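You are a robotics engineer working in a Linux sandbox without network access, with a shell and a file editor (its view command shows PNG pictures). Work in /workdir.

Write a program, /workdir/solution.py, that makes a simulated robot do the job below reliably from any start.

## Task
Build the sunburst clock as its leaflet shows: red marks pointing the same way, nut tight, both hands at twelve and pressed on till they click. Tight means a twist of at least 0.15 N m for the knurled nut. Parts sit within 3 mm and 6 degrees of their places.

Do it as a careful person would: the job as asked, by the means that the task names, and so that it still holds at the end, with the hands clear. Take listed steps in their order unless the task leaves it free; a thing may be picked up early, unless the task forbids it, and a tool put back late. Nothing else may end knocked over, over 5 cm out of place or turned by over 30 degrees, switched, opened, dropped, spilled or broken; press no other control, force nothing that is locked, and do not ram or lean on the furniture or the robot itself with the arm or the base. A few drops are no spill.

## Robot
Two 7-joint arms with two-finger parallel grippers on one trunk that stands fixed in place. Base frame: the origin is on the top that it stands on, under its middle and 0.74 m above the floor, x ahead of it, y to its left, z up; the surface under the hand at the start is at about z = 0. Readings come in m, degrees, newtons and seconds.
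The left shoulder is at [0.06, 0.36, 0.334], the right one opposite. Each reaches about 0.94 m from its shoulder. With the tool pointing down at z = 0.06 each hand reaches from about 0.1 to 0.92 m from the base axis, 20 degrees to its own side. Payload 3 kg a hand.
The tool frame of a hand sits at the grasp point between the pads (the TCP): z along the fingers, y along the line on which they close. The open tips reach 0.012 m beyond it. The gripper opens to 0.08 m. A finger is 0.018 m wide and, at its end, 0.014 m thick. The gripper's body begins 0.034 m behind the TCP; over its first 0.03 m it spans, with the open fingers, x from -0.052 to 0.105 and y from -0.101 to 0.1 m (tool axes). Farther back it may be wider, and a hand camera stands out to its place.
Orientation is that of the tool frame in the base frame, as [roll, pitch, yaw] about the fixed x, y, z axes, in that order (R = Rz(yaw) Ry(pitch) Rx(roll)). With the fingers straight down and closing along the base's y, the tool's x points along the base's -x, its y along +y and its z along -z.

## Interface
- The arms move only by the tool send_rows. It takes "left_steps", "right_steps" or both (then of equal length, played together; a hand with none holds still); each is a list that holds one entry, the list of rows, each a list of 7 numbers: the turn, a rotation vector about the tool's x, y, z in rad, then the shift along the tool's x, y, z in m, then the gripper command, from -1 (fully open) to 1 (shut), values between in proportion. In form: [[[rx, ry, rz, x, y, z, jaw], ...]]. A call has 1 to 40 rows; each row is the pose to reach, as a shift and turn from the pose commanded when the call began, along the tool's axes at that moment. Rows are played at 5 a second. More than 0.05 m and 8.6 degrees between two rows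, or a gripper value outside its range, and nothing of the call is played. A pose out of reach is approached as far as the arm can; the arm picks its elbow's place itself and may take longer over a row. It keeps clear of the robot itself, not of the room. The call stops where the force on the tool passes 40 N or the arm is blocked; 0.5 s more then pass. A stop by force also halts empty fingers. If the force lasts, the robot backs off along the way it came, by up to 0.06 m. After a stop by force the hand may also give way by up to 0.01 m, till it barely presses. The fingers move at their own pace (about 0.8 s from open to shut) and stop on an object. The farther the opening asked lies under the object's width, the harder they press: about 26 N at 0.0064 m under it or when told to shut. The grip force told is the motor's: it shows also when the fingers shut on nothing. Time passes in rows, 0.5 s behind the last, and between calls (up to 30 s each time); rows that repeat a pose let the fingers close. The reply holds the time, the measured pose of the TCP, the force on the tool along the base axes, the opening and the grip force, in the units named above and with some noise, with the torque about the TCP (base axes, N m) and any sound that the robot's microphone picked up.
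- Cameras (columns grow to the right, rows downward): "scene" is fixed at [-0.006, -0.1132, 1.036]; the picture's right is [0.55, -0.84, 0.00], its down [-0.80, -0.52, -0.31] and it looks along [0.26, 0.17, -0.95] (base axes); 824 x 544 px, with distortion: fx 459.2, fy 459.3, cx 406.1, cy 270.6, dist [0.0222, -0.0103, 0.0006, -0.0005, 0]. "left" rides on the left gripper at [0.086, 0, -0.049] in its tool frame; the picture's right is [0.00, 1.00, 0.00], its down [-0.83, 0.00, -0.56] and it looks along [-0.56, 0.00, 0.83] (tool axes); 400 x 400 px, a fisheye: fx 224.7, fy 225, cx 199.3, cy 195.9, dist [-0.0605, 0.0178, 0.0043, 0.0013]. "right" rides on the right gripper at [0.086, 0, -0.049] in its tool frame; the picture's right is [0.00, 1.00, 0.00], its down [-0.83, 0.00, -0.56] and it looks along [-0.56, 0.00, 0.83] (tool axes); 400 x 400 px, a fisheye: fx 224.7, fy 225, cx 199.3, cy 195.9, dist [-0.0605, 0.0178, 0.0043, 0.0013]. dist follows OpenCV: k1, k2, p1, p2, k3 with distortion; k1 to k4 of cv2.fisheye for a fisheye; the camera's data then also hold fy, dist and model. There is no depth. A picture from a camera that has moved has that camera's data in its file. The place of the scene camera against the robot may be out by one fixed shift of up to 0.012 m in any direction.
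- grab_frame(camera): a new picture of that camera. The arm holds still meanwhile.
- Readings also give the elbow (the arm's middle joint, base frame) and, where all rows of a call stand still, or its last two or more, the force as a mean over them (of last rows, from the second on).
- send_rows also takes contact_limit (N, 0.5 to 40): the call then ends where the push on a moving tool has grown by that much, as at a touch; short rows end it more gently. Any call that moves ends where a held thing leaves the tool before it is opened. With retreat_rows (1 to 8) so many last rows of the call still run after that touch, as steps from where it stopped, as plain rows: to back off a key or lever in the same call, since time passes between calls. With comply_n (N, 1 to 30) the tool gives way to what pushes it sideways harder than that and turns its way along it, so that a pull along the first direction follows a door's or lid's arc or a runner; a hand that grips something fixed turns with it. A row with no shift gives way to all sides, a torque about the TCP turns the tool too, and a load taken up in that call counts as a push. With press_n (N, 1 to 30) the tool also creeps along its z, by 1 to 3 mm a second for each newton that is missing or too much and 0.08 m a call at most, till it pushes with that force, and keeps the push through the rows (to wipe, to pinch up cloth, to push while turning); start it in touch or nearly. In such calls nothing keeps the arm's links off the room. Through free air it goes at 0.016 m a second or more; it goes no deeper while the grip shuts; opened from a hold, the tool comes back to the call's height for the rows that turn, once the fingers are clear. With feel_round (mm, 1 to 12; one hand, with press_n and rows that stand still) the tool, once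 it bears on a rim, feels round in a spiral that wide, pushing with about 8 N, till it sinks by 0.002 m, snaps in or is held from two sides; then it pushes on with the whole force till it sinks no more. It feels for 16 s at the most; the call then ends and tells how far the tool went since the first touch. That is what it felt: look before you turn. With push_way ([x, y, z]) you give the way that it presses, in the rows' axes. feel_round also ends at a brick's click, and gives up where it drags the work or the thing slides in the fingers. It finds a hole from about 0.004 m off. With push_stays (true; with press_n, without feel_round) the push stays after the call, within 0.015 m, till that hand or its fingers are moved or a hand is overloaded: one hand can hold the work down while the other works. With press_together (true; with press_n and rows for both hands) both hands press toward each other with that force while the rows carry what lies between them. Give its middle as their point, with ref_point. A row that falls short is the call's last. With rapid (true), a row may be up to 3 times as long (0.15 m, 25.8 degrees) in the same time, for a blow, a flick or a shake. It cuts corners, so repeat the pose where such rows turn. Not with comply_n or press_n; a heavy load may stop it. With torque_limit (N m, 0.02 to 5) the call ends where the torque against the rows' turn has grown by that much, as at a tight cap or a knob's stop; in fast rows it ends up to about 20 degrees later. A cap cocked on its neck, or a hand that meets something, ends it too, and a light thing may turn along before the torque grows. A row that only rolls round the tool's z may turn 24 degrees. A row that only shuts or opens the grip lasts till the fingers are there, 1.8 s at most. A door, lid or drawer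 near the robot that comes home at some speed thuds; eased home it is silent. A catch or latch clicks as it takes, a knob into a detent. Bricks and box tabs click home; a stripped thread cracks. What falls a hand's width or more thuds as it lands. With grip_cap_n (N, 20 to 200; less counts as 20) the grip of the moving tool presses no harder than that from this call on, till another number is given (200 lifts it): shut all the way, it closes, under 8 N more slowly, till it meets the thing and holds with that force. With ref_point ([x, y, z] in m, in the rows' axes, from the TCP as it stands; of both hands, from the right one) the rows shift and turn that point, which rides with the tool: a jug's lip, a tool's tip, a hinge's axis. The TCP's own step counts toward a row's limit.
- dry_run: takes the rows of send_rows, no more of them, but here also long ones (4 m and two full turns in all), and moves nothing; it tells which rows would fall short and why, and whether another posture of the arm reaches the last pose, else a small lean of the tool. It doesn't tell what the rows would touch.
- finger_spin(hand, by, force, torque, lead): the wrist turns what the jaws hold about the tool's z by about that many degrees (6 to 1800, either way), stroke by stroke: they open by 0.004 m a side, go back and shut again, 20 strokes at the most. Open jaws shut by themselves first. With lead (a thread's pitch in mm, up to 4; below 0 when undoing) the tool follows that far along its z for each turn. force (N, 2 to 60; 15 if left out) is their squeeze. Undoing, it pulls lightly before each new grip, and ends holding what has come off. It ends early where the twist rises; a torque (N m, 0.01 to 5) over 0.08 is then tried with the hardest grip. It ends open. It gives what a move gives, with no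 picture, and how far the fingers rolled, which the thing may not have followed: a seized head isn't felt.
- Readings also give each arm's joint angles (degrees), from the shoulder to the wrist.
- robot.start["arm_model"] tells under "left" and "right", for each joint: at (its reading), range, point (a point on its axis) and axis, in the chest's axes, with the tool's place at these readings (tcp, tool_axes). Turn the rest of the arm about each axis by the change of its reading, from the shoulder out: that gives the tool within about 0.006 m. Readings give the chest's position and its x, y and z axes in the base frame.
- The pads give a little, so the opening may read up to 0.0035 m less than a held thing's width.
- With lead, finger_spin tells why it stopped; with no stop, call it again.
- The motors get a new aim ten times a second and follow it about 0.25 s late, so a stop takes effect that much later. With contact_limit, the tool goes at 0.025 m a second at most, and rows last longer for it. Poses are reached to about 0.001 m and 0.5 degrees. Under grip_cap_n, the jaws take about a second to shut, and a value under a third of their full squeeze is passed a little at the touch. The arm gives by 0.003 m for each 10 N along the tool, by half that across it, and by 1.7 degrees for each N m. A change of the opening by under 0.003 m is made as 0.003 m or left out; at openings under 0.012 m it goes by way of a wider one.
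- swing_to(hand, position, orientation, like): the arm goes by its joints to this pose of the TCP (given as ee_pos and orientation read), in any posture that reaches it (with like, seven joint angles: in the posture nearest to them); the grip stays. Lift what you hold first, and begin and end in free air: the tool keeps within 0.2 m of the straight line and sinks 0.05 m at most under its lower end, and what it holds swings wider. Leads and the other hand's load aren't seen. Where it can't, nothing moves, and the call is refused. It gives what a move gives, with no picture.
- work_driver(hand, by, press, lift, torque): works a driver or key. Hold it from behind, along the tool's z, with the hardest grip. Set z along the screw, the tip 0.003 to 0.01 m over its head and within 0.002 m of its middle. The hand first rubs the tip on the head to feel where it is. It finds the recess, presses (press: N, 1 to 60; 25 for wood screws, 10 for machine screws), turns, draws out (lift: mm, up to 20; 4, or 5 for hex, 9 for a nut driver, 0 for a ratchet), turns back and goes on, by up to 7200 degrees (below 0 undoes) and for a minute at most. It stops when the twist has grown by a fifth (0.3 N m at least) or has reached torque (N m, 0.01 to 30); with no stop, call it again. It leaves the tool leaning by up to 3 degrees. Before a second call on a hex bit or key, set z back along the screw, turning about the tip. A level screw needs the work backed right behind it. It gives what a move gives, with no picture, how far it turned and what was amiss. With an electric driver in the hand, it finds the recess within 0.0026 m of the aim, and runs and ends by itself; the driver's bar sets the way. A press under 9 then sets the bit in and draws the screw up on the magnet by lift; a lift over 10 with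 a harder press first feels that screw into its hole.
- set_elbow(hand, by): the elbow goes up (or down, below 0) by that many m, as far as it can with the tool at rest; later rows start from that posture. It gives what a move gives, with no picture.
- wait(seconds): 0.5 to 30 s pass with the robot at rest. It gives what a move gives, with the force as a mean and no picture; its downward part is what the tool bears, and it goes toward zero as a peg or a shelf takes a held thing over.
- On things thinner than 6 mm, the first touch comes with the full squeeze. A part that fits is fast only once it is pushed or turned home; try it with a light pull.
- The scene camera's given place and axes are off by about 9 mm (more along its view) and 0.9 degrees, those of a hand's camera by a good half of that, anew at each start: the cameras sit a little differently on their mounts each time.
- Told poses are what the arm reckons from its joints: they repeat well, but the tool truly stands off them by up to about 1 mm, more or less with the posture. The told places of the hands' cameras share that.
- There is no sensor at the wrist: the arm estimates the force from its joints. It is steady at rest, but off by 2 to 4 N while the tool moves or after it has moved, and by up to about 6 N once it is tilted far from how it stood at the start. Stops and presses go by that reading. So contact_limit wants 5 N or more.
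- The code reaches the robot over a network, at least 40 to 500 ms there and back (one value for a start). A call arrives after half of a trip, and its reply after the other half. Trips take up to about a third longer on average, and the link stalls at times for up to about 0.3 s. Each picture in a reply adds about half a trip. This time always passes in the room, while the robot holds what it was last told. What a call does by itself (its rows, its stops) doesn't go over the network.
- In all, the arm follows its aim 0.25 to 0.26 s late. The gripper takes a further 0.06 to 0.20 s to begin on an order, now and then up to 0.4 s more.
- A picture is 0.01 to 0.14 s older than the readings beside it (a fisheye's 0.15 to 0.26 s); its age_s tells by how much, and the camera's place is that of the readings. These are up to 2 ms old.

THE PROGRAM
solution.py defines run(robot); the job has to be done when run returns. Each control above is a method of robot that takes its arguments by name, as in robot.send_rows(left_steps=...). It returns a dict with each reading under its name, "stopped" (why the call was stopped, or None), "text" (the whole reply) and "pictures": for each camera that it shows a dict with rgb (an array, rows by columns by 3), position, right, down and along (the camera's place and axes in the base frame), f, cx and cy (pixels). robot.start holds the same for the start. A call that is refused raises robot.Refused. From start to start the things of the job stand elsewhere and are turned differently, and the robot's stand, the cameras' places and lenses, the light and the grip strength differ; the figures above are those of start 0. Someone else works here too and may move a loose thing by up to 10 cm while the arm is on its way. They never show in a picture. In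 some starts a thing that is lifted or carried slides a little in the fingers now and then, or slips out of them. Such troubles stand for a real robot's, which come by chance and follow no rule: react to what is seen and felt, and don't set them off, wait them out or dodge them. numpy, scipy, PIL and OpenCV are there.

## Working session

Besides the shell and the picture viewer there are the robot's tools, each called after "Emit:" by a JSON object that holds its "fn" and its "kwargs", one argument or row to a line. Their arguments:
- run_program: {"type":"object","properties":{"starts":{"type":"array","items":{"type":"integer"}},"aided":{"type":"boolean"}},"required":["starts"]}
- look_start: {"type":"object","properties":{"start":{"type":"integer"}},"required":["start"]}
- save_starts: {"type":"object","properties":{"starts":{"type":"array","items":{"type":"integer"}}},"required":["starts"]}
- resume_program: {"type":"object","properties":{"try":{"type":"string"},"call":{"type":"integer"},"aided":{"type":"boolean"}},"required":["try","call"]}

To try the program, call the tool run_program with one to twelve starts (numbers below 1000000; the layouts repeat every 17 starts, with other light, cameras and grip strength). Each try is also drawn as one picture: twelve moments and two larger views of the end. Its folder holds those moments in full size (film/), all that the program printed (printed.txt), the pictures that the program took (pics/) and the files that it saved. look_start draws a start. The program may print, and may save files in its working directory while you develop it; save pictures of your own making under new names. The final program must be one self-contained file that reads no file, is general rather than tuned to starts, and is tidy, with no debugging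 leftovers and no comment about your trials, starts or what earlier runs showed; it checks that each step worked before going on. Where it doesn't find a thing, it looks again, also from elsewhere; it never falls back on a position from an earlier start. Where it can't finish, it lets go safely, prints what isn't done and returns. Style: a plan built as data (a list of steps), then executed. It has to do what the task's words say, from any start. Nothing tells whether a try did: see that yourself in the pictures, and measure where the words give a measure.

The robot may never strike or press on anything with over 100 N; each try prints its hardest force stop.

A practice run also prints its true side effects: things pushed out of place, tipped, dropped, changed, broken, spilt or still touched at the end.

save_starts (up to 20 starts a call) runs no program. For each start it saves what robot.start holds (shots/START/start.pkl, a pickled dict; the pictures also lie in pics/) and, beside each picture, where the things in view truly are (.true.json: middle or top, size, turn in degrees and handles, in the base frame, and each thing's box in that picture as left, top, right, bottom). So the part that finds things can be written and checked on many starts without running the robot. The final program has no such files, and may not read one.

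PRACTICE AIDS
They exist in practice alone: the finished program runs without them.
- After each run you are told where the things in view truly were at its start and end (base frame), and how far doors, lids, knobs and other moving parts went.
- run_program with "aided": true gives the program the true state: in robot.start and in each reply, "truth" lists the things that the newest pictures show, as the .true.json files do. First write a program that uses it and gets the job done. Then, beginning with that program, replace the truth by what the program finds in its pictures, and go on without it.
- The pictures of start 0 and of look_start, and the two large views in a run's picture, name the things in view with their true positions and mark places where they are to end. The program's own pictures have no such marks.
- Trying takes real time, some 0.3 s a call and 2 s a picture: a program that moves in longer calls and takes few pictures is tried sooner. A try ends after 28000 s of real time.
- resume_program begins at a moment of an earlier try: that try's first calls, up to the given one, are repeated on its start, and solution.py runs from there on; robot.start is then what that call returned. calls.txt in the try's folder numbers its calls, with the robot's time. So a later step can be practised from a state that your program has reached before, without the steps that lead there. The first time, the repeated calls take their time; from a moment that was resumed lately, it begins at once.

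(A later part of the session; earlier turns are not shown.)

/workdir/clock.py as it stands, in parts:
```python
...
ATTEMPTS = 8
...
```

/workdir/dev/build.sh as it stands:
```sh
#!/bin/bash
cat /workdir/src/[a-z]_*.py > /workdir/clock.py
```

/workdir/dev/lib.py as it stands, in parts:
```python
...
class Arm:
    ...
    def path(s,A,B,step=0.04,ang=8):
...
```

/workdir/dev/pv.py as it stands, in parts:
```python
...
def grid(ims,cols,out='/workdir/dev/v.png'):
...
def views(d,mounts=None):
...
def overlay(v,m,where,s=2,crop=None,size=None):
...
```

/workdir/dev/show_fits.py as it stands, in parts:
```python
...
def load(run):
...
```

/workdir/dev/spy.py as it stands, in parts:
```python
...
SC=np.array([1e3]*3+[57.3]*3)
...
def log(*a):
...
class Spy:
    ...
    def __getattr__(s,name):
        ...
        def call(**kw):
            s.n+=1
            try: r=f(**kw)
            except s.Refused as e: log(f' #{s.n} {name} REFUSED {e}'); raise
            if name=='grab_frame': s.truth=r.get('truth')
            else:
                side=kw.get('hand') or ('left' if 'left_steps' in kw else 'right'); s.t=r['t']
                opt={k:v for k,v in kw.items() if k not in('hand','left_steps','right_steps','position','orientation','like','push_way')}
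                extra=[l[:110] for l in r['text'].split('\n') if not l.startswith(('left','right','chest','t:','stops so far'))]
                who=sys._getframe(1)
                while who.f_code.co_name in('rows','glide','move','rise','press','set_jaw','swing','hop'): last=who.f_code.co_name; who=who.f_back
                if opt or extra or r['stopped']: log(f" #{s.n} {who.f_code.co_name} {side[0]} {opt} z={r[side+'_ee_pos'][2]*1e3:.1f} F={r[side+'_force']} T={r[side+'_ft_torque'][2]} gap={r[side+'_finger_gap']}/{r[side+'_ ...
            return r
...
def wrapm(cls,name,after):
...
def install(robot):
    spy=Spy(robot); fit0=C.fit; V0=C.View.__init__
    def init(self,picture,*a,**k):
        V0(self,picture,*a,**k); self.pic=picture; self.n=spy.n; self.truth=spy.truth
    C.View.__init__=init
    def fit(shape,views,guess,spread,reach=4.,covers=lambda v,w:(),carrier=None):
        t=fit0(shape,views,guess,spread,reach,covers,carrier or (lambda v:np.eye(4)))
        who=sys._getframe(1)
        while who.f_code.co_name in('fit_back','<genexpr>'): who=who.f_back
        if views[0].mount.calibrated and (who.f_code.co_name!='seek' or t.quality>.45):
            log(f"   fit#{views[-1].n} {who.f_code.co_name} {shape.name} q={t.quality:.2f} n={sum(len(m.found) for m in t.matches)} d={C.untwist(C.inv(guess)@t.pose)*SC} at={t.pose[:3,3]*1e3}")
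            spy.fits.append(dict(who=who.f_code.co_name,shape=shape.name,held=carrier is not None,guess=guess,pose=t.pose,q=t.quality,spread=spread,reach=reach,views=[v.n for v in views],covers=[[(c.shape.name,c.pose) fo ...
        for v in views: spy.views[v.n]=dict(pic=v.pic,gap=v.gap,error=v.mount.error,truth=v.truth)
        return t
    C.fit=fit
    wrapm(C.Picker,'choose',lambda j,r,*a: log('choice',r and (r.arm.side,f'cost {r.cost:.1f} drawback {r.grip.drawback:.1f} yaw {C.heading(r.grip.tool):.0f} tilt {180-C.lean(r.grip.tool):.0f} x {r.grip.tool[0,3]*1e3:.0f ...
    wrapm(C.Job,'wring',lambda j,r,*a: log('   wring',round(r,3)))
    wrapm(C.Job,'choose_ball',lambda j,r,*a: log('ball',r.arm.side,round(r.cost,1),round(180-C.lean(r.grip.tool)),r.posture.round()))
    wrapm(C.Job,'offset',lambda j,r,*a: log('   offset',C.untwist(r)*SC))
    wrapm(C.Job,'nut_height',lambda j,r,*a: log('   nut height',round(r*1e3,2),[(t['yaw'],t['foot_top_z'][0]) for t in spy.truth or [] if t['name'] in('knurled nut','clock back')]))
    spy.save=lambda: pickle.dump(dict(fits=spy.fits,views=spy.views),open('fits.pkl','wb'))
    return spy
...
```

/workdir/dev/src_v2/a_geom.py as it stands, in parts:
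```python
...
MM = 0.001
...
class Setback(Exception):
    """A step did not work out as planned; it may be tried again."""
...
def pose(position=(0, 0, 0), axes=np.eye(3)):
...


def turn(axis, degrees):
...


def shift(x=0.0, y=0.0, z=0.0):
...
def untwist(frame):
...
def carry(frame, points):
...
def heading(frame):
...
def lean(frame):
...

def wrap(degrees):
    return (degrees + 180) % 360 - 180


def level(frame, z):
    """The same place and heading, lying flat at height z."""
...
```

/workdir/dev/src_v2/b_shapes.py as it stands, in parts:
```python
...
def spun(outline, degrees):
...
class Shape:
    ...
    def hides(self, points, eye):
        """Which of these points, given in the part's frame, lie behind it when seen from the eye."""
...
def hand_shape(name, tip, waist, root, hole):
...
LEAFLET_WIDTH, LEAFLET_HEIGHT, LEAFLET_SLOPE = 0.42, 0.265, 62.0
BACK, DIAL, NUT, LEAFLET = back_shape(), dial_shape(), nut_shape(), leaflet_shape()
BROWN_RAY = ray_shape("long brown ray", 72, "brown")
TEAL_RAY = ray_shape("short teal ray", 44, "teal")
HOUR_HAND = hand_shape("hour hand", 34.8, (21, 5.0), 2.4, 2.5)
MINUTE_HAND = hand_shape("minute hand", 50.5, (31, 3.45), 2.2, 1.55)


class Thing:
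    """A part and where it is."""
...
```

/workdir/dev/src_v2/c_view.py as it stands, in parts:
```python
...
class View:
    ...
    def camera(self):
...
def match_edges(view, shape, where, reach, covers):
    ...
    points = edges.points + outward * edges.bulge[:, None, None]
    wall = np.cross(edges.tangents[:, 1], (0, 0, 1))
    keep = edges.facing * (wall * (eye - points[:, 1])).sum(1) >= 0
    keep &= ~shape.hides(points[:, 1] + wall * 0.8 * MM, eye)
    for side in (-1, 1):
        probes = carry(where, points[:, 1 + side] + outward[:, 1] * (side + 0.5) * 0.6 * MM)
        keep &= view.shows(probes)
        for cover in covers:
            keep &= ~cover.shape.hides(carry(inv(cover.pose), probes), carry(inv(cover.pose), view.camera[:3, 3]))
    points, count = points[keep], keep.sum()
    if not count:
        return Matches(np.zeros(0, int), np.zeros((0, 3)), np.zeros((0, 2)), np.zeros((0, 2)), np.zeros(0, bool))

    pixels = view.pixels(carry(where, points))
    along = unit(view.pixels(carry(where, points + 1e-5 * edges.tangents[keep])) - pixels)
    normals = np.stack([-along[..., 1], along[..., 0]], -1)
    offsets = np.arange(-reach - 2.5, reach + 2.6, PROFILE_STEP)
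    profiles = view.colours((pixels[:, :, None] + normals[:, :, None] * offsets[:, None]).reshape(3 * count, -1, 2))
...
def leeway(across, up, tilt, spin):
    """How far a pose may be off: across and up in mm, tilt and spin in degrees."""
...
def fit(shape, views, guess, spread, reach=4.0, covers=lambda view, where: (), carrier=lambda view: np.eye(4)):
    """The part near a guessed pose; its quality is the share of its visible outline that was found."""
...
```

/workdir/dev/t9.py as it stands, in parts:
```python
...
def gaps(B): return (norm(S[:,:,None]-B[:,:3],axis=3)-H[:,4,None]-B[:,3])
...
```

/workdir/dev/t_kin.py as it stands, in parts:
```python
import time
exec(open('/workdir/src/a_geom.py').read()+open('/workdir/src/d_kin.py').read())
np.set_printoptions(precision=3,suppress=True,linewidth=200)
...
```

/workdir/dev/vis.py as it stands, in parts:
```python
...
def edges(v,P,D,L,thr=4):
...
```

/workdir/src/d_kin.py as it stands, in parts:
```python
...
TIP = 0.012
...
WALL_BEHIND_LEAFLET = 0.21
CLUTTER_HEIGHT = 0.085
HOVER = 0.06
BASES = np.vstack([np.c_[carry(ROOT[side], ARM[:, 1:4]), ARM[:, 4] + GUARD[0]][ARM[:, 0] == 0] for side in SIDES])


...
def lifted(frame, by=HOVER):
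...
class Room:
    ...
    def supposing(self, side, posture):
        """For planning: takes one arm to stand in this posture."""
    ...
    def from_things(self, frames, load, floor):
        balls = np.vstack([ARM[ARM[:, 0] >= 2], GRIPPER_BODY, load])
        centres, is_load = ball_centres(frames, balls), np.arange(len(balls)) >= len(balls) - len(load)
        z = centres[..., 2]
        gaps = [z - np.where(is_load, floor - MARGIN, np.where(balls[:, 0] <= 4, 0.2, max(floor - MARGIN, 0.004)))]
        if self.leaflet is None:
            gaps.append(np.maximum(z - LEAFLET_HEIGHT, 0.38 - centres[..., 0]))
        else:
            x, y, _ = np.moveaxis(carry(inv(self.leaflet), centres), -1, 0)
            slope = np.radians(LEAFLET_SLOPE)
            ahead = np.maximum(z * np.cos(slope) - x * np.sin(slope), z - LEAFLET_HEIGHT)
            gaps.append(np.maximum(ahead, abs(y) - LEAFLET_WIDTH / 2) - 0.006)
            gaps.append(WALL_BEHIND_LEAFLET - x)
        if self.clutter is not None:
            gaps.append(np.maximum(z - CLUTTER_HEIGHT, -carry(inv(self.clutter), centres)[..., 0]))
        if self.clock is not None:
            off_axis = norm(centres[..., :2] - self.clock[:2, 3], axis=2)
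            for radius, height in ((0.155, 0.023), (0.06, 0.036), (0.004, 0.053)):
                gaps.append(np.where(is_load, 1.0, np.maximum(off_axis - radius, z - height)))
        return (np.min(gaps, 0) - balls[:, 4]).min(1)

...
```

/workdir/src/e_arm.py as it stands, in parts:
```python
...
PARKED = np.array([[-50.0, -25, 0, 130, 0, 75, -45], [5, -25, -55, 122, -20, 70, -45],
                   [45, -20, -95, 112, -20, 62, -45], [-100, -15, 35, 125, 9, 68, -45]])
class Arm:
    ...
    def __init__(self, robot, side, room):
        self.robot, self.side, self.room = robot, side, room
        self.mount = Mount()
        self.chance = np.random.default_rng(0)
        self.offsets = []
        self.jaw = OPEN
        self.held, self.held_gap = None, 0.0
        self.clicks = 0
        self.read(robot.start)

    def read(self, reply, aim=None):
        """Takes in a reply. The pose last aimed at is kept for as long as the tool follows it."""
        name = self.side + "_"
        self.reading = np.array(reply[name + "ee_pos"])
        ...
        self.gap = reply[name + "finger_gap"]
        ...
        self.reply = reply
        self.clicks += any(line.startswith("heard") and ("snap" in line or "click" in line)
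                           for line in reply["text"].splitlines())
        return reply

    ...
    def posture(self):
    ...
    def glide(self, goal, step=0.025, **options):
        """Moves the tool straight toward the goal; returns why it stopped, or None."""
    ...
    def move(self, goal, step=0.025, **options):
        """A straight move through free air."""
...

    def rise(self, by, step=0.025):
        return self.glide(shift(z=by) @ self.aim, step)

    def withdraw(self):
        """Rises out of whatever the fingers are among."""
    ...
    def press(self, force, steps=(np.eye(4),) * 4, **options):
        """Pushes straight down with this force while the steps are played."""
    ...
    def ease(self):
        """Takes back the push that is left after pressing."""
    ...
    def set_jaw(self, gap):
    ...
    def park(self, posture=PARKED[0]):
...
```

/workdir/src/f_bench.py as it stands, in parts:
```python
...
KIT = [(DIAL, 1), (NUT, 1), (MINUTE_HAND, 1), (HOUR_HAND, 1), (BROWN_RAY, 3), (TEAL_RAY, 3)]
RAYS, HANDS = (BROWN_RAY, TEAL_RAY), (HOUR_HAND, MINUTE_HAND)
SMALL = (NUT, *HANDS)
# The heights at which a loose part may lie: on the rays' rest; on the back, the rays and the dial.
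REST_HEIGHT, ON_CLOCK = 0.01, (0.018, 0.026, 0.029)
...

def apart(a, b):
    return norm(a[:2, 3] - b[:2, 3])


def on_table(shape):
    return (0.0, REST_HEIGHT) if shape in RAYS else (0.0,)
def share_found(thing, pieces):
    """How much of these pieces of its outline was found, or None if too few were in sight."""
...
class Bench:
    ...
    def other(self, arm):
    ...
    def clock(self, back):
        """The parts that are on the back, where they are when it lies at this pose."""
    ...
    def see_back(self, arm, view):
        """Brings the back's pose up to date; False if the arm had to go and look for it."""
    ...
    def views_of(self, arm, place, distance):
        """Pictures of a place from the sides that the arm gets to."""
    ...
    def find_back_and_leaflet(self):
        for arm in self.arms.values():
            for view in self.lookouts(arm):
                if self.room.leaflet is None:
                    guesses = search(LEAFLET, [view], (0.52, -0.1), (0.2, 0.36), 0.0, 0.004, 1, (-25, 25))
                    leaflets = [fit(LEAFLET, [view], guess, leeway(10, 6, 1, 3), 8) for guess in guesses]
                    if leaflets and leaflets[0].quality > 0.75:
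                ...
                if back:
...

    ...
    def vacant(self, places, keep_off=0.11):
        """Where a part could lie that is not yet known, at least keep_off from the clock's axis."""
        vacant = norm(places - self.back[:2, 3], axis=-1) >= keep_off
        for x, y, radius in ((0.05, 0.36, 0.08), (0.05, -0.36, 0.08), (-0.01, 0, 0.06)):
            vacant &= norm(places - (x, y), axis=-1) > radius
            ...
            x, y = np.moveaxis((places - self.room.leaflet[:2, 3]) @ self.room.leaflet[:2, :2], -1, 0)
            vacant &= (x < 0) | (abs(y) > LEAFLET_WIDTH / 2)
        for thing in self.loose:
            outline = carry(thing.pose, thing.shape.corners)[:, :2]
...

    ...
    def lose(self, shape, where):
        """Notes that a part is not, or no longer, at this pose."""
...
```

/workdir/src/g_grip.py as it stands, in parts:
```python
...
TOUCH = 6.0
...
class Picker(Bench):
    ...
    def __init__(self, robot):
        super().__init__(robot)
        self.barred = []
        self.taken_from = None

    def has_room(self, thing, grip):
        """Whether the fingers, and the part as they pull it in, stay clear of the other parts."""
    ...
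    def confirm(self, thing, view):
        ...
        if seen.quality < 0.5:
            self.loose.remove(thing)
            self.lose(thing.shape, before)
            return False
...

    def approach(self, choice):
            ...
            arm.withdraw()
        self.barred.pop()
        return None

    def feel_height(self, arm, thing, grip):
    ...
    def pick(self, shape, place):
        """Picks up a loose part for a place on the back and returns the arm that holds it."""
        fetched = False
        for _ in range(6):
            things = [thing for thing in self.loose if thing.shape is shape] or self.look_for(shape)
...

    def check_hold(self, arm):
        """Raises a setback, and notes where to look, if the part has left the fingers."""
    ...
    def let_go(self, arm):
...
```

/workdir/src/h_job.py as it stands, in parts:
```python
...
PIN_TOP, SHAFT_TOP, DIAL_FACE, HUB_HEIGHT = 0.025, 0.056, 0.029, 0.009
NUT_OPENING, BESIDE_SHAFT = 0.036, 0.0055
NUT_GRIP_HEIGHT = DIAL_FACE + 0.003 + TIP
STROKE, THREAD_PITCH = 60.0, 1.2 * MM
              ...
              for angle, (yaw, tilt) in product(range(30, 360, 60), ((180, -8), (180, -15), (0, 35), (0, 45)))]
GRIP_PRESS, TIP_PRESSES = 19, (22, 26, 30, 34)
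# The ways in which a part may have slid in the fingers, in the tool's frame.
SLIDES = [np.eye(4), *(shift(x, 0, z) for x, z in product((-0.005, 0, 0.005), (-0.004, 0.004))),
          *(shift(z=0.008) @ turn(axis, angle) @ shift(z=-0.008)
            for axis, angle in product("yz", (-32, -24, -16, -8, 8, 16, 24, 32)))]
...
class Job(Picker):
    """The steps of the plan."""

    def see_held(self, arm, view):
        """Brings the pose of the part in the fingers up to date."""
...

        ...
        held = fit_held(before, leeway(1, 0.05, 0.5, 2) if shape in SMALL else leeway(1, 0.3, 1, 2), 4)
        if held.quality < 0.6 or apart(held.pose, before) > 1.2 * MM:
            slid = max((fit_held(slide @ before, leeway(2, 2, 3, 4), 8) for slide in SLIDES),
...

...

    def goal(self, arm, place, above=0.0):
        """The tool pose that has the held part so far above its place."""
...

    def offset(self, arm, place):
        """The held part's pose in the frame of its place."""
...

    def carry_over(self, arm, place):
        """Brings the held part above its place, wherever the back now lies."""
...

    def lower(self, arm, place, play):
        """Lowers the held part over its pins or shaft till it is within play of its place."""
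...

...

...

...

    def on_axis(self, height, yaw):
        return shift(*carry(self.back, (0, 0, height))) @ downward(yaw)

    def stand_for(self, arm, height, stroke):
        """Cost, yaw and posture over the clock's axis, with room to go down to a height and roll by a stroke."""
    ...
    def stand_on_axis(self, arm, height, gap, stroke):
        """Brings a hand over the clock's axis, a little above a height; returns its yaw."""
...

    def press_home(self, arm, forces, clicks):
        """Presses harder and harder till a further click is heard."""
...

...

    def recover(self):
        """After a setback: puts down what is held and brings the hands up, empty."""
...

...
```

View /workdir/runs/036_start18/film.png

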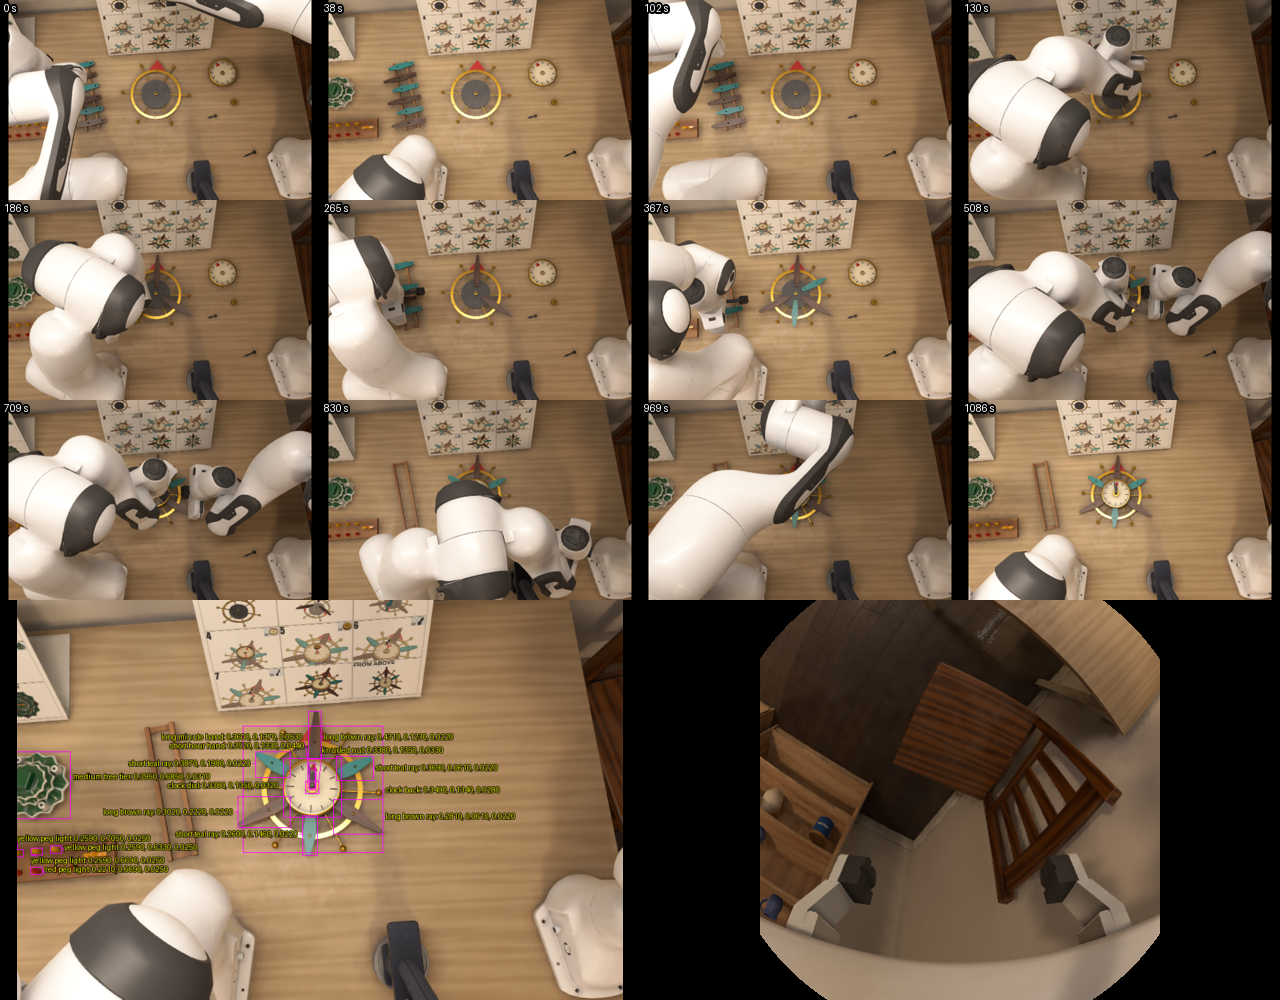

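```bash
cd /workdir; mkdir -p dev/src_v3 && cp src/* dev/src_v3/ && python3 - <<'EOF'
import re
def sub(path,old,new,count=1):
    s=open(path).read(); assert s.count(old)>=1,(path,old); open(path,'w').write(s.replace(old,new,count))
# geometry
sub('src/f_bench.py','''def apart(a, b):
    return norm(a[:2, 3] - b[:2, 3])


''','')
sub('src/a_geom.py','''def wrap(degrees):''','''def apart(a, b):
    return norm(a[:2, 3] - b[:2, 3])


def wrap(degrees):''')
sub('src/f_bench.py','''RAYS, HANDS = (BROWN_RAY, TEAL_RAY), (HOUR_HAND, MINUTE_HAND)
SMALL = (NUT, *HANDS)
''','')
sub('src/b_shapes.py','''MINUTE_HAND = hand_shape("minute hand", 50.5, (31, 3.45), 2.2, 1.55)
''','''MINUTE_HAND = hand_shape("minute hand", 50.5, (31, 3.45), 2.2, 1.55)
RAYS, HANDS = (BROWN_RAY, TEAL_RAY), (HOUR_HAND, MINUTE_HAND)
SMALL = (NUT, *HANDS)
''')
sub('src/c_view.py','''            keep &= ~cover.shape.hides(carry(inv(cover.pose), probes), carry(inv(cover.pose), view.camera[:3, 3]))
''','''            local, lens = carry(inv(cover.pose), probes), carry(inv(cover.pose), view.camera[:3, 3])
            keep &= ~cover.shape.hides(local, lens)
            if shape in HANDS and cover.shape in HANDS:
                # A black outline does not show in front of a black part either.
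                beyond = lens + (local - lens) * lens[2] / (lens[2] - local[:, 2:])
                keep &= ~cover.shape.hides(beyond, lens) | (edges.tone != "black")
''')
# room
sub('src/d_kin.py','''CLUTTER_HEIGHT = 0.085
''','''CLUTTER_HEIGHT = 0.085
# The table ends so far to the right of the leaflet's middle; furniture may stand beyond it.
TABLE_END, FURNITURE_HEIGHT = 0.6, 0.24
''')
sub('src/d_kin.py','''        if self.leaflet is None:
            gaps.append(np.maximum(z - LEAFLET_HEIGHT, 0.38 - centres[..., 0]))
        else:
            x, y, _ = np.moveaxis(carry(inv(self.leaflet), centres), -1, 0)
            slope = np.radians(LEAFLET_SLOPE)
            ahead = np.maximum(z * np.cos(slope) - x * np.sin(slope), z - LEAFLET_HEIGHT)
            gaps.append(np.maximum(ahead, abs(y) - LEAFLET_WIDTH / 2) - 0.006)
            gaps.append(WALL_BEHIND_LEAFLET - x)
        if self.clutter is not None:
            gaps.append(np.maximum(z - CLUTTER_HEIGHT, -carry(inv(self.clutter), centres)[..., 0]))
''','''        ahead = np.maximum(z - LEAFLET_HEIGHT, 0.38 - centres[..., 0])
        if self.leaflet is None:
            gaps.append(ahead)
        else:
            x, y, _ = np.moveaxis(carry(inv(self.leaflet), centres), -1, 0)
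            slope = np.radians(LEAFLET_SLOPE)
            ahead = np.maximum(z * np.cos(slope) - x * np.sin(slope), z - LEAFLET_HEIGHT)
            gaps.append(np.maximum(ahead, abs(y) - LEAFLET_WIDTH / 2) - 0.006)
            gaps += [WALL_BEHIND_LEAFLET - x, np.maximum(z - FURNITURE_HEIGHT, y + TABLE_END)]
        if self.clutter is not None:
            # Beyond the rays lies another kit, with a leaflet of its own.
            beyond = carry(inv(self.clutter), centres)[..., 0]
            gaps += [np.maximum(z - CLUTTER_HEIGHT, -beyond), np.maximum(ahead, 0.09 - beyond)]
''')
sub('src/f_bench.py','''            vacant &= (x < 0) | (abs(y) > LEAFLET_WIDTH / 2)
''','''            vacant &= (x < np.where(abs(y) > LEAFLET_WIDTH / 2, 0.12, 0.0)) & (y > 0.1 - TABLE_END)
''')
sub('src/f_bench.py','''        vacant = norm(places - self.back[:2, 3], axis=-1) >= keep_off
''','''        off_axis = norm(places - self.back[:2, 3], axis=-1)
        vacant = (keep_off <= off_axis) & (off_axis < 0.6)
''')
# arm
sub('src/e_arm.py','''        self.clicks = 0
''','''        self.clicked = False
''')
sub('src/e_arm.py','''        self.clicks += any(line.startswith("heard") and ("snap" in line or "click" in line)
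                           for line in reply["text"].splitlines())''','''        self.clicked |= any(line.startswith("heard") and ("snap" in line or "click" in line)
                            for line in reply["text"].splitlines())''')
sub('src/e_arm.py','''    def rise(self, by, step=0.025):''','''    def centre(self, goal):
        """A short move, trimmed till the tool is closely in line with the goal."""
        self.move(goal, 0.002)
        for _ in range(6):
            if apart(self.tool, goal) > 0.3 * MM:
                self.aim = shift(*0.6 * (self.tool - goal)[:2, 3]) @ self.aim
                self.glide(goal)

    def rise(self, by, step=0.025):''')
# grip
sub('src/g_grip.py','''        self.barred.pop()
        self.loose.remove(thing)
        self.taken_from''','''        self.loose.remove(thing)
        self.taken_from''')
sub('src/g_grip.py','''        fetched = False
        for _ in range(6):''','''        for arm in self.arms.values():
            if arm.held is not None:
                return arm
        fetched = False
        for _ in range(6):''')
EOF
python3 - <<'EOF'
p='/workdir/src/h_job.py'; s=open(p).read()
def cut(a,b,new):
    global s
    i=s.index(a); j=s.index(b,i); s=s[:i]+new+s[j:]
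s=s.replace('''GRIP_PRESS, TIP_PRESSES = 19, (22, 26, 30, 34)
''','''# A hand rests so far above its place till it is pressed, with these forces in turn.
CATCH, PRESSES = 1.3 * MM, (18, 24, 30)
# Where a part is tried on its pins or shaft: mm along and across the camera's line of sight.
TRIALS = [(0, 0), (0.8, 0), (-0.8, 0), (0, 0.8), (0, -0.8), (1.7, 0), (-1.7, 0)]
''')
cut('    def see_held(self','    def goal(self','''    def hands_beneath(self, shape):
        """For a fit of a hand: the other hand, if that is on the clock."""
        return lambda view, where: [thing for thing in self.clock(self.back)
                                    if thing.shape in HANDS and thing.shape is not shape]

    def see_held(self, arm, view, pushed):
        """Brings the pose of the part in the fingers up to date; a push can only have slid it upward."""
        def fit_held(guess, spread, reach):
            return fit(shape, [view], guess, spread, reach, self.hands_beneath(shape), lambda view: view.tool)

        self.check_hold(arm)
        shape, before = arm.held.shape, arm.held.pose
        spread = leeway(1, 0.3, 1, 2)
        if shape in SMALL:
            spread = leeway(0.1, 1, 2, 2) if pushed else leeway(1, 0.05, 0.5, 2)
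        held = fit_held(before, spread, 4)
        if held.quality < 0.6 or (apart(held.pose, before) > 1.2 * MM):
            slid = max((fit_held(slide @ before, leeway(2, 2, 3, 4), 8) for slide in SLIDES),
                       key=lambda thing: thing.quality)
            held = slid if slid.quality > held.quality + 0.08 else held
        if held.quality < 0.45:
            raise Setback(f"the {shape.name} has shifted in the fingers")
        if shape is NUT:
            held.pose = held.pose @ turn("z", -heading(inv(before) @ held.pose))
        arm.held = view.held = held

    def see_both(self, arm, pushed=False):
        """Looks at the held part and at the back; False if the back has moved too far to go straight on."""
        view, before = arm.look(), self.back
        self.see_held(arm, view, pushed)
        return self.see_back(arm, view) and apart(before, self.back) < 0.012

'''.replace("or (apart(held.pose, before) > 1.2 * MM):","or apart(held.pose, before) > 1.2 * MM:"))
cut('    def offset(self','    def carry_over','''    def height_over(self, arm, place):
        return (inv(self.back @ place) @ arm.tool @ arm.held.pose)[2, 3]

''')
cut('    def lower(self','    def on_axis','''    def lower(self, arm, place):
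        """Lowers the held part over its pins or shaft, trying a little aside where it catches."""
        def look(pushed):
            if not self.see_both(arm, pushed):
                raise Setback("the clock back moved as the part came")

        def seated():
            self.check_hold(arm)
            return self.height_over(arm, place) < (1.2 * MM if arm.held.shape is NUT else 2 * MM)

        entry = height = (PIN_TOP if arm.held.shape in RAYS else SHAFT_TOP) - place[2, 3]
        arm.move(self.goal(arm, place, entry + 0.004), 0.005, contact_limit=TOUCH + 2)
        look(False)
        for trial, options in [*product(TRIALS, [{}]), ((0, 0), {"feel_round": 3.0})]:
            aside = shift(*spun(trial, heading(arm.tool)) * MM)
            arm.centre(aside @ self.goal(arm, place, height + 0.002))
            arm.glide(aside @ self.goal(arm, place, -MM), MM, contact_limit=TOUCH)
            if not seated():
                arm.press(8, [np.eye(4)] * 12, **options)
                arm.ease()
            look(True)
            if seated():
                return
            height = self.height_over(arm, place)
            arm.rise(0.002)
        raise Setback(f"the {arm.held.shape.name} does not go down to its place")

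    def seen_on_clock(self, part, view):
        """The pose on the back at which a part is seen, or None; a hand may point any way."""
        def support(thing):
            return (2 * thing.quality - 1) * len(thing.matches[0].found)

        shape, is_hand = part.shape, part.shape in HANDS
        seen = max((fit(shape, [view], self.back @ part.pose @ turn("z", angle), leeway(2, 1.5, 1.5, 3), 4,
                        self.hands_beneath(shape)) for angle in range(0, 360, 5 if is_hand else 360)), key=support)
        off = inv(self.back @ part.pose) @ seen.pose
        if seen.quality < 0.5 or norm(off[:2, 3]) > 0.0025 or off[2, 3] > 0.003 or lean(off) > 3.5:
            return None
        if is_hand:
            blade = share_found(seen, shape.edges.points[:, 1, 0] > 0.008)
            return part.pose @ turn("z", heading(off)) if (blade or 0) > 0.6 else None
        return part.pose if shape is NUT or abs(heading(off)) < 5 else None

    def sight_last(self, arm):
        """Looks, from up to three sides, for the part that was mounted last; False if it is not at its place."""
        part = self.mounted[-1]
        for view in chain([arm.look()], islice(self.views_of(arm, carry(self.back, part.pose[:3, 3]), 0.17), 2)):
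            where = self.seen_on_clock(part, view) if self.see_back(arm, view) else None
            if where is not None:
                part.pose = where
                return True
        return False

    def check_placed(self, arm):
        if not self.sight_last(arm):
            part = self.mounted.pop()
            self.lose(part.shape, self.back @ part.pose)
            raise Setback(f"the {part.shape.name} is not at its place")

    def lay(self, step):
        """Lays a part on the back, over its pins or shaft."""
        arm = self.pick(step.shape, step.place)
        self.carry_over(arm, step.place)
        self.lower(arm, step.place)
        self.let_go(arm)
        self.mounted.append(Thing(step.shape, step.place))
        self.check_placed(arm)

''')
cut('    def press_home(self','    def recover(self','''    def stand_over_hub(self, height, gap, stroke):
        """Brings the better placed hand over the clock's axis; returns its arm and yaw."""
        def cost(arm):
            with self.room.supposing(self.other(arm).side, PARKED[0]):
                return self.stand_for(arm, height, stroke)[0] + (arm.posture[0] < -35)

        arm = min(self.arms.values(), key=cost)
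        self.other(arm).park()
        return arm, self.stand_on_axis(arm, height, gap, stroke)

    def turn_to_twelve(self, hand):
        """Turns a hand that sits loose on its shaft."""
        height, error = hand.pose[2, 3] + 0.003 + TIP, np.clip(heading(hand.pose), -STROKE, STROKE)
        arm, yaw = self.stand_over_hub(height, HUB_OPENING, error)
        arm.move(self.on_axis(height, yaw), 0.002, contact_limit=TOUCH + 1)
        arm.centre(self.on_axis(height, yaw))
        arm.set_jaw(0.0)
        arm.glide(self.on_axis(height, yaw - error), torque_limit=0.3)
        self.let_go(arm)
        self.check_placed(arm)

    def click_home(self, hand, place):
        """Presses a hub down with the fingertips, close beside the shaft, till it clicks."""
        home = place[2, 3] + HUB_HEIGHT + TIP
        arm, yaw = self.stand_over_hub(home, BESIDE_SHAFT, 0.0)
        arm.centre(self.on_axis(home + 0.011, yaw))
        arm.glide(self.on_axis(home - MM, yaw), MM, contact_limit=TOUCH)
        for force in PRESSES:
            if not arm.clicked:
                arm.press(force, [np.eye(4)] * 6)
        arm.clicked |= abs((inv(self.back) @ arm.tool)[2, 3] - home) < 0.5 * MM
        arm.ease()
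        arm.withdraw()
        if not arm.clicked:
            self.check_placed(arm)
            raise Setback("it did not click")
        hand.pose = level(hand.pose, place[2, 3])
        self.sight_last(arm)

    def press_on(self, step):
        """Sets a hand on its shaft, sees that it points at twelve, and presses it till it clicks."""
        if self.mounted[-1].shape is not step.shape:
            self.lay(step._replace(place=lifted(step.place, CATCH)))
        hand = self.mounted[-1]
        if not any(arm.clicked for arm in self.arms.values()):
            for _ in range(3):
                if abs(heading(hand.pose)) > 2.5:
                    self.turn_to_twelve(hand)
            if abs(heading(hand.pose)) < 4:
                self.click_home(hand, step.place)
        if abs(heading(hand.pose)) >= (6 if any(arm.clicked for arm in self.arms.values()) else 4):
            raise Setback("it does not point at twelve")

    def stand_clear(self, step):
        """Parks the arms. What one still holds is first laid on whatever is beneath it."""
        for arm in self.arms.values():
            if arm.held is not None:
                arm.glide(lifted(arm.aim, -arm.aim[2, 3]), 0.004, contact_limit=TOUCH)
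                self.let_go(arm)
            arm.withdraw()
            arm.park()

''')
s=s.replace('''        self.barred = []
        for _ in range(ATTEMPTS):''','''        self.barred = []
        for arm in self.arms.values():
            arm.clicked = False
        for _ in range(ATTEMPTS):''')
s=s.replace('NUT_OPENING, BESIDE_SHAFT = 0.036, 0.0055','NUT_OPENING, HUB_OPENING, BESIDE_SHAFT = 0.036, 0.023, 0.0055')
open(p,'w').write(s)
p='/workdir/dev/spy.py'; s=open(p).read()
s=s.replace("""wrapm(C.Job,'offset',lambda j,r,*a: log('   offset',C.untwist(r)*SC))""","""wrapm(C.Job,'height_over',lambda j,r,arm,place: log('   offset',C.untwist(C.inv(j.back@place)@arm.tool@arm.held.pose)*SC))
    wrapm(C.Job,'seen_on_clock',lambda j,r,part,view: log('   on clock',part.shape.name,None if r is None else round(C.heading(r),1),[(t['name'][:9],t['centre'],t['yaw'],t['tilt']) for t in spy.truth or [] if part.shape in C.HANDS and ('hand' in t['name'] or 'back' in t['name'])]))""")
s=s.replace("if views[0].mount.calibrated and (who.f_code.co_name!='seek' or t.quality>.45):","if views[0].mount.calibrated and (who.f_code.co_name not in('seek','seen_on_clock') or t.quality>(.45 if shape not in C.HANDS or who.f_code.co_name=='seek' else .6)):")
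s=s.replace("""not l.startswith(('left','right','chest','t:','stops so far'))""","""not l.startswith(('left','right','chest','t:','stops so far','head pan'))""")
s=s.replace("'swing','hop')","'swing','hop','centre')")
open(p,'w').write(s)
EOF
bash dev/build.sh; python3 -c "import clock"
```

```text
(no output)
```

```bash
cd /workdir; python3 - <<'EOF'
p='/workdir/src/h_job.py'; s=open(p).read()
def rep(a,b):
    global s
    assert a in s,a; s=s.replace(a,b)
rep('''            if not seated():
                arm.press(8, [np.eye(4)] * 12, **options)
                arm.ease()
            look(True)
''','''            caught = not seated()
            if caught:
                arm.press(8, [np.eye(4)] * 12, **options)
                arm.ease()
            if caught or arm.held.shape in HANDS:
                look(True)
''')
rep("held = fit_held(before, spread, 4)","held = fit_held(before, spread, 8 if pushed else 4)")
rep('''            if abs(heading(hand.pose)) < 4:
                self.click_home(hand, step.place)
        if abs(heading(hand.pose)) >= (6 if any(arm.clicked for arm in self.arms.values()) else 4):
            raise Setback("it does not point at twelve")
''','''            if abs(heading(hand.pose)) > 4:
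                raise Setback("it does not stay at twelve")
            self.click_home(hand, step.place)
        if abs(heading(hand.pose)) > 6:
            raise Setback("it is fast, but not at twelve")
''')
open(p,'w').write(s)
EOF
bash dev/build.sh; cat > dev/t15.py <<'EOF'
import sys; sys.path[:0]=['/workdir','/workdir/dev']
from show_fits import *
import types,clock
ims=[]
for run,ns in (('036_start17',(425,489)),('036_start18',(531,538,600,607,611,614)),('036_start22',(492,532))):
    F,V=load(run)
    for n in ns:
        v=V[n]; back=[f for f in F if f['shape']=='clock back' and f['views'][-1]==n][-1]['pose']
        minute=n>=(426 if '17' in run else 539 if '18' in run else 493)
        j=Job.__new__(Job); j.back=back; j.mounted=[Thing(HOUR_HAND,shift(z=.039))]+[Thing(MINUTE_HAND,shift(z=.0486))]*minute
        got=[]; f0=clock.fit
        def fit_(*a,**k): t=f0(*a,**k); got.append(t); return t
        clock.fit=fit_; t0=time.time(); r=j.seen_on_clock(j.mounted[-1],v); clock.fit=f0
        sup=lambda t:(2*t.quality-1)*len(t.matches[0].found)
        got.sort(key=lambda t:-sup(t)); b=got[0]; riv=next(t for t in got if abs(wrap(heading(t.pose)-heading(b.pose)))>3)
        T={t['name'][:5]:t['yaw'] for t in v.truth if 'hand' in t['name']}; tb=[t['yaw'] for t in v.truth if t['name']=='clock back']
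        print(run,n,None if r is None else round(heading(r),1),f'q {b.quality:.2f} sup {sup(b):.0f} blade {share_found(b,b.shape.edges.points[:,1,0]>.008)} rival {sup(riv):.0f} at {heading(inv(back)@riv.pose):.0f}',T,tb,round(time.time()-t0,1))
        v.raw=(255*(v.raw/255.)**0.6).astype(np.uint8); ims.append(overlay(v,b.matches[0],b.pose,3,130))
for run,n in (('036_start17',474),('036_start18',583),('036_start18',591)):
    F,V=load(run); v=V[n]; back=[f for f in F if f['shape']=='clock back' and f['views'][-1]==n][-1]['pose']
    g=[f for f in F if f['held'] and f['views'][-1]==n][0]['guess']
    j=Job.__new__(Job); j.back=back; j.mounted=[Thing(HOUR_HAND,shift(z=.039))]
    arm=types.SimpleNamespace(held=Thing(MINUTE_HAND,g),gap=.011,held_gap=.011)
    j.see_held(arm,v,n==591); print(run,n,round(arm.held.quality,2),g[:3,3]*1e3,arm.held.pose[:3,3]*1e3,untwist(inv(g)@arm.held.pose)[3:]*57.3)
    v.raw=(255*(v.raw/255.)**0.6).astype(np.uint8); ims.append(overlay(v,arm.held.matches[0],v.tool@arm.held.pose,3,130))
grid(ims,5)
EOF
python3 dev/t15.py
```

```text
036_start17 425 -0.6 q 0.79 sup 32 blade 1.0 rival -6 at 143 {'short': 94.0, 'long ': -55.0} [95.0] 1.3
036_start17 489 0.2 q 0.92 sup 30 blade 1.0 rival 7 at -130 {'short': 94.0, 'long ': 95.0} [95.0] 1.5
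036_start18 531 -1.4 q 0.84 sup 38 blade 1.0 rival -8 at -175 {'short': -99.0, 'long ': 18.0} [-98.0] 1.3
036_start18 538 -1.6 q 0.82 sup 36 blade 1.0 rival -3 at 147 {'short': -99.0, 'long ': 18.0} [-98.0] 1.3
036_start18 600 13.0 q 0.88 sup 36 blade 0.9642857142857143 rival -1 at 1 {'short': -99.0, 'long ': -84.0} [-98.0] 1.5
036_start18 607 12.7 q 0.85 sup 28 blade 0.9259259259259259 rival 18 at 170 {'short': -99.0, 'long ': -85.0} [-98.0] 1.3
036_start18 611 12.9 q 0.82 sup 31 blade 0.8823529411764706 rival -14 at -180 {'short': -99.0, 'long ': -85.0} [-98.0] 1.5
036_start18 614 13.2 q 0.75 sup 27 blade 0.9166666666666666 rival -23 at -64 {'short': -99.0, 'long ': -85.0} [-98.0] 1.4
036_start22 492 -0.2 q 0.79 sup 32 blade 1.0 rival -9 at 178 {'short': -108.0, 'long ': -110.0} [-108.0] 1.2
036_start22 532 0.2 q 0.98 sup 42 blade 1.0 rival 9 at 159 {'short': -108.0, 'long ': -108.0} [-108.0] 1.4
036_start17 474 0.94 [-0.21  0.45 13.87] [-0.08  0.49 13.88] [ 0.05 -0.05  0.27]
036_start18 583 0.86 [-0.15 -0.08 13.3 ] [-0.15 -0.04 13.3 ] [ 0.01 -0.05  0.08]
036_start18 591 0.66 [-0.15 -0.04 13.3 ] [-0.15 -0.04 11.52] [-0.65  3.98  0.89]
```

```bash
cd /workdir; cat > solution.py <<'EOF'
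import sys; sys.path[:0]=['/workdir','/workdir/dev']
import spy
def run(robot): spy.run(robot)
EOF
```

```text
(no output)
```

Emit:
{"fn": "run_program", "kwargs": {
  "starts": [18,21,23,28],
  "aided": true
}}

```text
start 18: the program ran to its end; ended at 953 s after 652 calls; force stops 0; side effects: none; picture: runs/048_start18/film.png
truly, at the start (base frame, m): clock back middle [0.351, 0.135, 0.028], turned -98.0 degrees; long brown ray middle [0.247, 0.404, 0.014], turned 97.0 degrees; long brown ray middle [0.339, 0.419, 0.014], turned 99.0 degrees; long brown ray middle [0.431, 0.434, 0.014], turned 101.0 degrees; short teal ray middle [0.295, 0.398, 0.014], turned 97.0 degrees; short teal ray middle [0.388, 0.413, 0.014], turned 99.0 degrees; short teal ray middle [0.48, 0.428, 0.014], turned 101.0 degrees; clock dial middle [0.409, -0.141, 0.007], turned -68.0 degrees; knurled nut middle [0.284, -0.172, 0.005], turned -100.0 degrees; short hour hand middle [0.234, -0.076, 0.005], turned 9.0 degrees; long minute hand middle [0.079, -0.2, 0.005], turned 18.0 degrees; clock leaflet middle [0.615, 0.105, 0.133], turned -90.0 degrees; ray rest middle [0.361, 0.413, 0.005], turned -81.0 degrees; star middle [0.24, 0.55, 0.035], turned -90.0 degrees; yellow peg light middle [0.259, 0.597, 0.025], turned -150.0 degrees; red peg light middle [0.221, 0.597, 0.025], turned -150.0 degrees
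truly, at the end (base frame, m): clock back middle [0.354, 0.138, 0.028], turned -98.0 degrees; long brown ray middle [0.309, 0.226, 0.022], turned 112.0 degrees; long brown ray middle [0.286, 0.066, 0.022], turned -128.0 degrees; long brown ray middle [0.437, 0.126, 0.022], turned -9.0 degrees; short teal ray middle [0.394, 0.203, 0.022], turned 52.0 degrees; short teal ray middle [0.265, 0.151, 0.022], turned 172.0 degrees; short teal ray middle [0.374, 0.065, 0.022], turned -68.0 degrees; clock dial middle [0.344, 0.14, 0.032], turned -99.0 degrees; knurled nut middle [0.344, 0.139, 0.033], turned -135.0 degrees; short hour hand middle [0.358, 0.138, 0.044], turned -98.0 degrees; long minute hand middle [0.365, 0.137, 0.053], turned -96.0 degrees; yellow peg light middle [0.259, 0.669, 0.025], turned 130.0 degrees; yellow peg light middle [0.259, 0.705, 0.025], turned 90.0 degrees; yellow peg light middle [0.259, 0.633, 0.025], turned 170.0 degrees; medium tree tier middle [0.395, 0.685, 0.031], turned -108.0 degrees; red peg light middle [0.221, 0.669, 0.025], turned 130.0 degrees
minute hand at twelve: the left arm was stopped (stopped (left hand): the held thing left the tool; the commanded pose is now the measured one)
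While recovering: the minute hand slipped out of the fingers
minute hand at twelve: the left hand has not let go
done 1283 s

start 21: the program ran to its end; ended at 886 s after 583 calls; force stops 1, the hardest at 40 N; side effects: none; picture: runs/048_start21/film.png
truly, at the start (base frame, m): clock back middle [0.301, -0.004, 0.028], turned 174.0 degrees; long brown ray middle [0.239, 0.26, 0.014], turned 79.0 degrees; long brown ray middle [0.331, 0.246, 0.014], turned 81.0 degrees; long brown ray middle [0.423, 0.232, 0.014], turned 83.0 degrees; short teal ray middle [0.282, 0.239, 0.014], turned 79.0 degrees; short teal ray middle [0.375, 0.225, 0.014], turned 81.0 degrees; short teal ray middle [0.468, 0.211, 0.014], turned 83.0 degrees; clock dial middle [0.382, -0.277, 0.007], turned -78.0 degrees; knurled nut middle [0.09, -0.115, 0.005], turned 69.0 degrees; short hour hand middle [0.033, -0.252, 0.005], turned 112.0 degrees; long minute hand middle [0.271, -0.383, 0.005], turned -70.0 degrees; clock leaflet middle [0.568, -0.084, 0.133], turned -90.0 degrees; tree leaflet middle [0.574, 0.68, 0.133], turned -90.0 degrees; medium tree tier middle [0.345, 0.535, 0.031], turned -108.0 degrees; ray rest middle [0.35, 0.234, 0.005], turned -99.0 degrees
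truly, at the end (base frame, m): clock back middle [0.302, -0.006, 0.028], turned 174.0 degrees; long brown ray middle [0.389, 0.042, 0.022], turned 24.0 degrees; long brown ray middle [0.227, 0.06, 0.022], turned 144.0 degrees; long brown ray middle [0.292, -0.089, 0.022], turned -96.0 degrees; short teal ray middle [0.23, -0.028, 0.022], turned -156.0 degrees; short teal ray middle [0.311, 0.083, 0.022], turned 84.0 degrees; short teal ray middle [0.367, -0.044, 0.022], turned -37.0 degrees; clock dial middle [0.302, 0.004, 0.032], turned 173.0 degrees; knurled nut middle [0.303, 0.004, 0.033], turned -72.0 degrees; short hour hand middle [0.301, -0.01, 0.044], turned 174.0 degrees; long minute hand middle [0.3, -0.017, 0.053], turned 174.0 degrees; tree leaflet middle [0.574, 0.68, 0.133], turned -90.0 degrees; medium tree tier middle [0.345, 0.535, 0.031], turned -108.0 degrees; yellow peg light middle [0.209, 0.555, 0.025], turned 90.0 degrees
done 1264 s

start 23: the program ran to its end; ended at 823 s after 657 calls; force stops 0; side effects: none; picture: runs/048_start23/film.png
truly, at the start (base frame, m): clock back middle [0.351, 0.099, 0.028], turned -85.0 degrees; long brown ray middle [0.273, 0.352, 0.014], turned 100.0 degrees; long brown ray middle [0.365, 0.372, 0.014], turned 102.0 degrees; long brown ray middle [0.456, 0.391, 0.014], turned 104.0 degrees; short teal ray middle [0.322, 0.348, 0.014], turned 100.0 degrees; short teal ray middle [0.414, 0.368, 0.014], turned 102.0 degrees; short teal ray middle [0.506, 0.387, 0.014], turned 104.0 degrees; clock dial middle [0.359, -0.236, 0.007], turned -85.0 degrees; knurled nut middle [0.255, -0.091, 0.005], turned -87.0 degrees; long minute hand middle [0.188, -0.299, 0.005], turned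 57.0 degrees; clock leaflet middle [0.659, 0.053, 0.133], turned -89.0 degrees; star middle [0.29, 0.5, 0.035], turned -90.0 degrees; ray rest middle [0.387, 0.367, 0.005], turned -78.0 degrees; yellow peg light middle [0.309, 0.547, 0.025], turned -150.0 degrees; yellow peg light middle [0.309, 0.583, 0.025], turned 170.0 degrees; red peg light middle [0.271, 0.547, 0.025], turned -150.0 degrees
truly, at the end (base frame, m): clock back middle [0.351, 0.1, 0.028], turned -86.0 degrees; long brown ray middle [0.275, 0.352, 0.014], turned 100.0 degrees; long brown ray middle [0.301, 0.015, 0.022], turned -115.0 degrees; long brown ray middle [0.434, 0.106, 0.022], turned 5.0 degrees; short teal ray middle [0.322, 0.348, 0.014], turned 100.0 degrees; short teal ray middle [0.414, 0.368, 0.014], turned 102.0 degrees; short teal ray middle [0.506, 0.387, 0.014], turned 104.0 degrees; clock dial middle [0.359, -0.236, 0.007], turned -85.0 degrees; knurled nut middle [0.255, -0.091, 0.005], turned -87.0 degrees; long minute hand middle [0.188, -0.299, 0.005], turned 57.0 degrees; medium tree tier middle [0.445, 0.635, 0.031], turned -108.0 degrees; star middle [0.29, 0.5, 0.035], turned -90.0 degrees; peg block middle [0.29, 0.575, 0.008], turned -90.0 degrees
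long brown ray at 4: the long brown ray moved as the fingers closed
long brown ray at 4: the long brown ray moved as the fingers closed
long brown ray at 4: the long brown ray is not where it was seen
long brown ray at 4: the long brown ray moved as the fingers closed
long brown ray at 8: the long brown ray moved as the fingers closed
long brown ray at 8: the long brown ray is not where it was seen
long brown ray at 8: the long brown ray is not where it was seen
long brown ray at 8: the long brown ray is not where it was seen
long brown ray at 8: the long brown ray is not where it was seen
long brown ray at 8: the long brown ray is not where it was seen
long brown ray at 8: the long brown ray is not where it was seen
long brown ray at 8: the long brown ray is not where it was seen
GAVE UP at long brown ray at 8

start 28: the program ran to its end; ended at 862 s after 551 calls; force stops 0; side effects: none; picture: runs/048_start28/film.png
truly, at the start (base frame, m): clock back middle [0.312, 0.036, 0.028], turned -174.0 degrees; long brown ray middle [0.304, 0.266, 0.014], turned 102.0 degrees; long brown ray middle [0.395, 0.289, 0.014], turned 104.0 degrees; long brown ray middle [0.485, 0.312, 0.014], turned 106.0 degrees; short teal ray middle [0.353, 0.264, 0.014], turned 102.0 degrees; short teal ray middle [0.444, 0.287, 0.014], turned 104.0 degrees; short teal ray middle [0.535, 0.31, 0.014], turned 106.0 degrees; clock dial middle [0.384, -0.248, 0.007], turned -18.0 degrees; short hour hand middle [0.165, -0.274, 0.005], turned 170.0 degrees; long minute hand middle [0.16, -0.194, 0.005], turned -39.0 degrees; clock leaflet middle [0.619, -0.035, 0.133], turned -90.0 degrees; ray rest middle [0.417, 0.285, 0.005], turned -76.0 degrees; medium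 tree tier middle [0.395, 0.585, 0.031], turned -108.0 degrees; star middle [0.24, 0.45, 0.035], turned -90.0 degrees; yellow peg light middle [0.259, 0.497, 0.025], turned -150.0 degrees; yellow peg light middle [0.259, 0.533, 0.025], turned 170.0 degrees
truly, at the end (base frame, m): clock back middle [0.312, 0.036, 0.028], turned -174.0 degrees; long brown ray middle [0.225, 0.084, 0.022], turned 156.0 degrees; long brown ray middle [0.386, 0.101, 0.022], turned 37.0 degrees; long brown ray middle [0.321, -0.047, 0.022], turned -84.0 degrees; short teal ray middle [0.246, -0.001, 0.022], turned -143.0 degrees; short teal ray middle [0.302, 0.125, 0.022], turned 96.0 degrees; short teal ray middle [0.384, 0.014, 0.022], turned -24.0 degrees; clock dial middle [0.31, 0.046, 0.032], turned -174.0 degrees; knurled nut middle [0.311, 0.046, 0.033], turned -162.0 degrees; short hour hand middle [0.312, 0.032, 0.044], turned -174.0 degrees; long minute hand middle [0.313, 0.025, 0.053], turned -174.0 degrees; yellow peg light middle [0.259, 0.569, 0.025], turned 130.0 degrees; medium tree tier middle [0.395, 0.585, 0.031], turned -108.0 degrees; red peg light middle [0.221, 0.569, 0.025], turned 130.0 degrees; yellow peg light middle [0.259, 0.533, 0.025], turned 170.0 degrees; red peg light middle [0.221, 0.533, 0.025], turned 170.0 degrees
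done 1198 s
```

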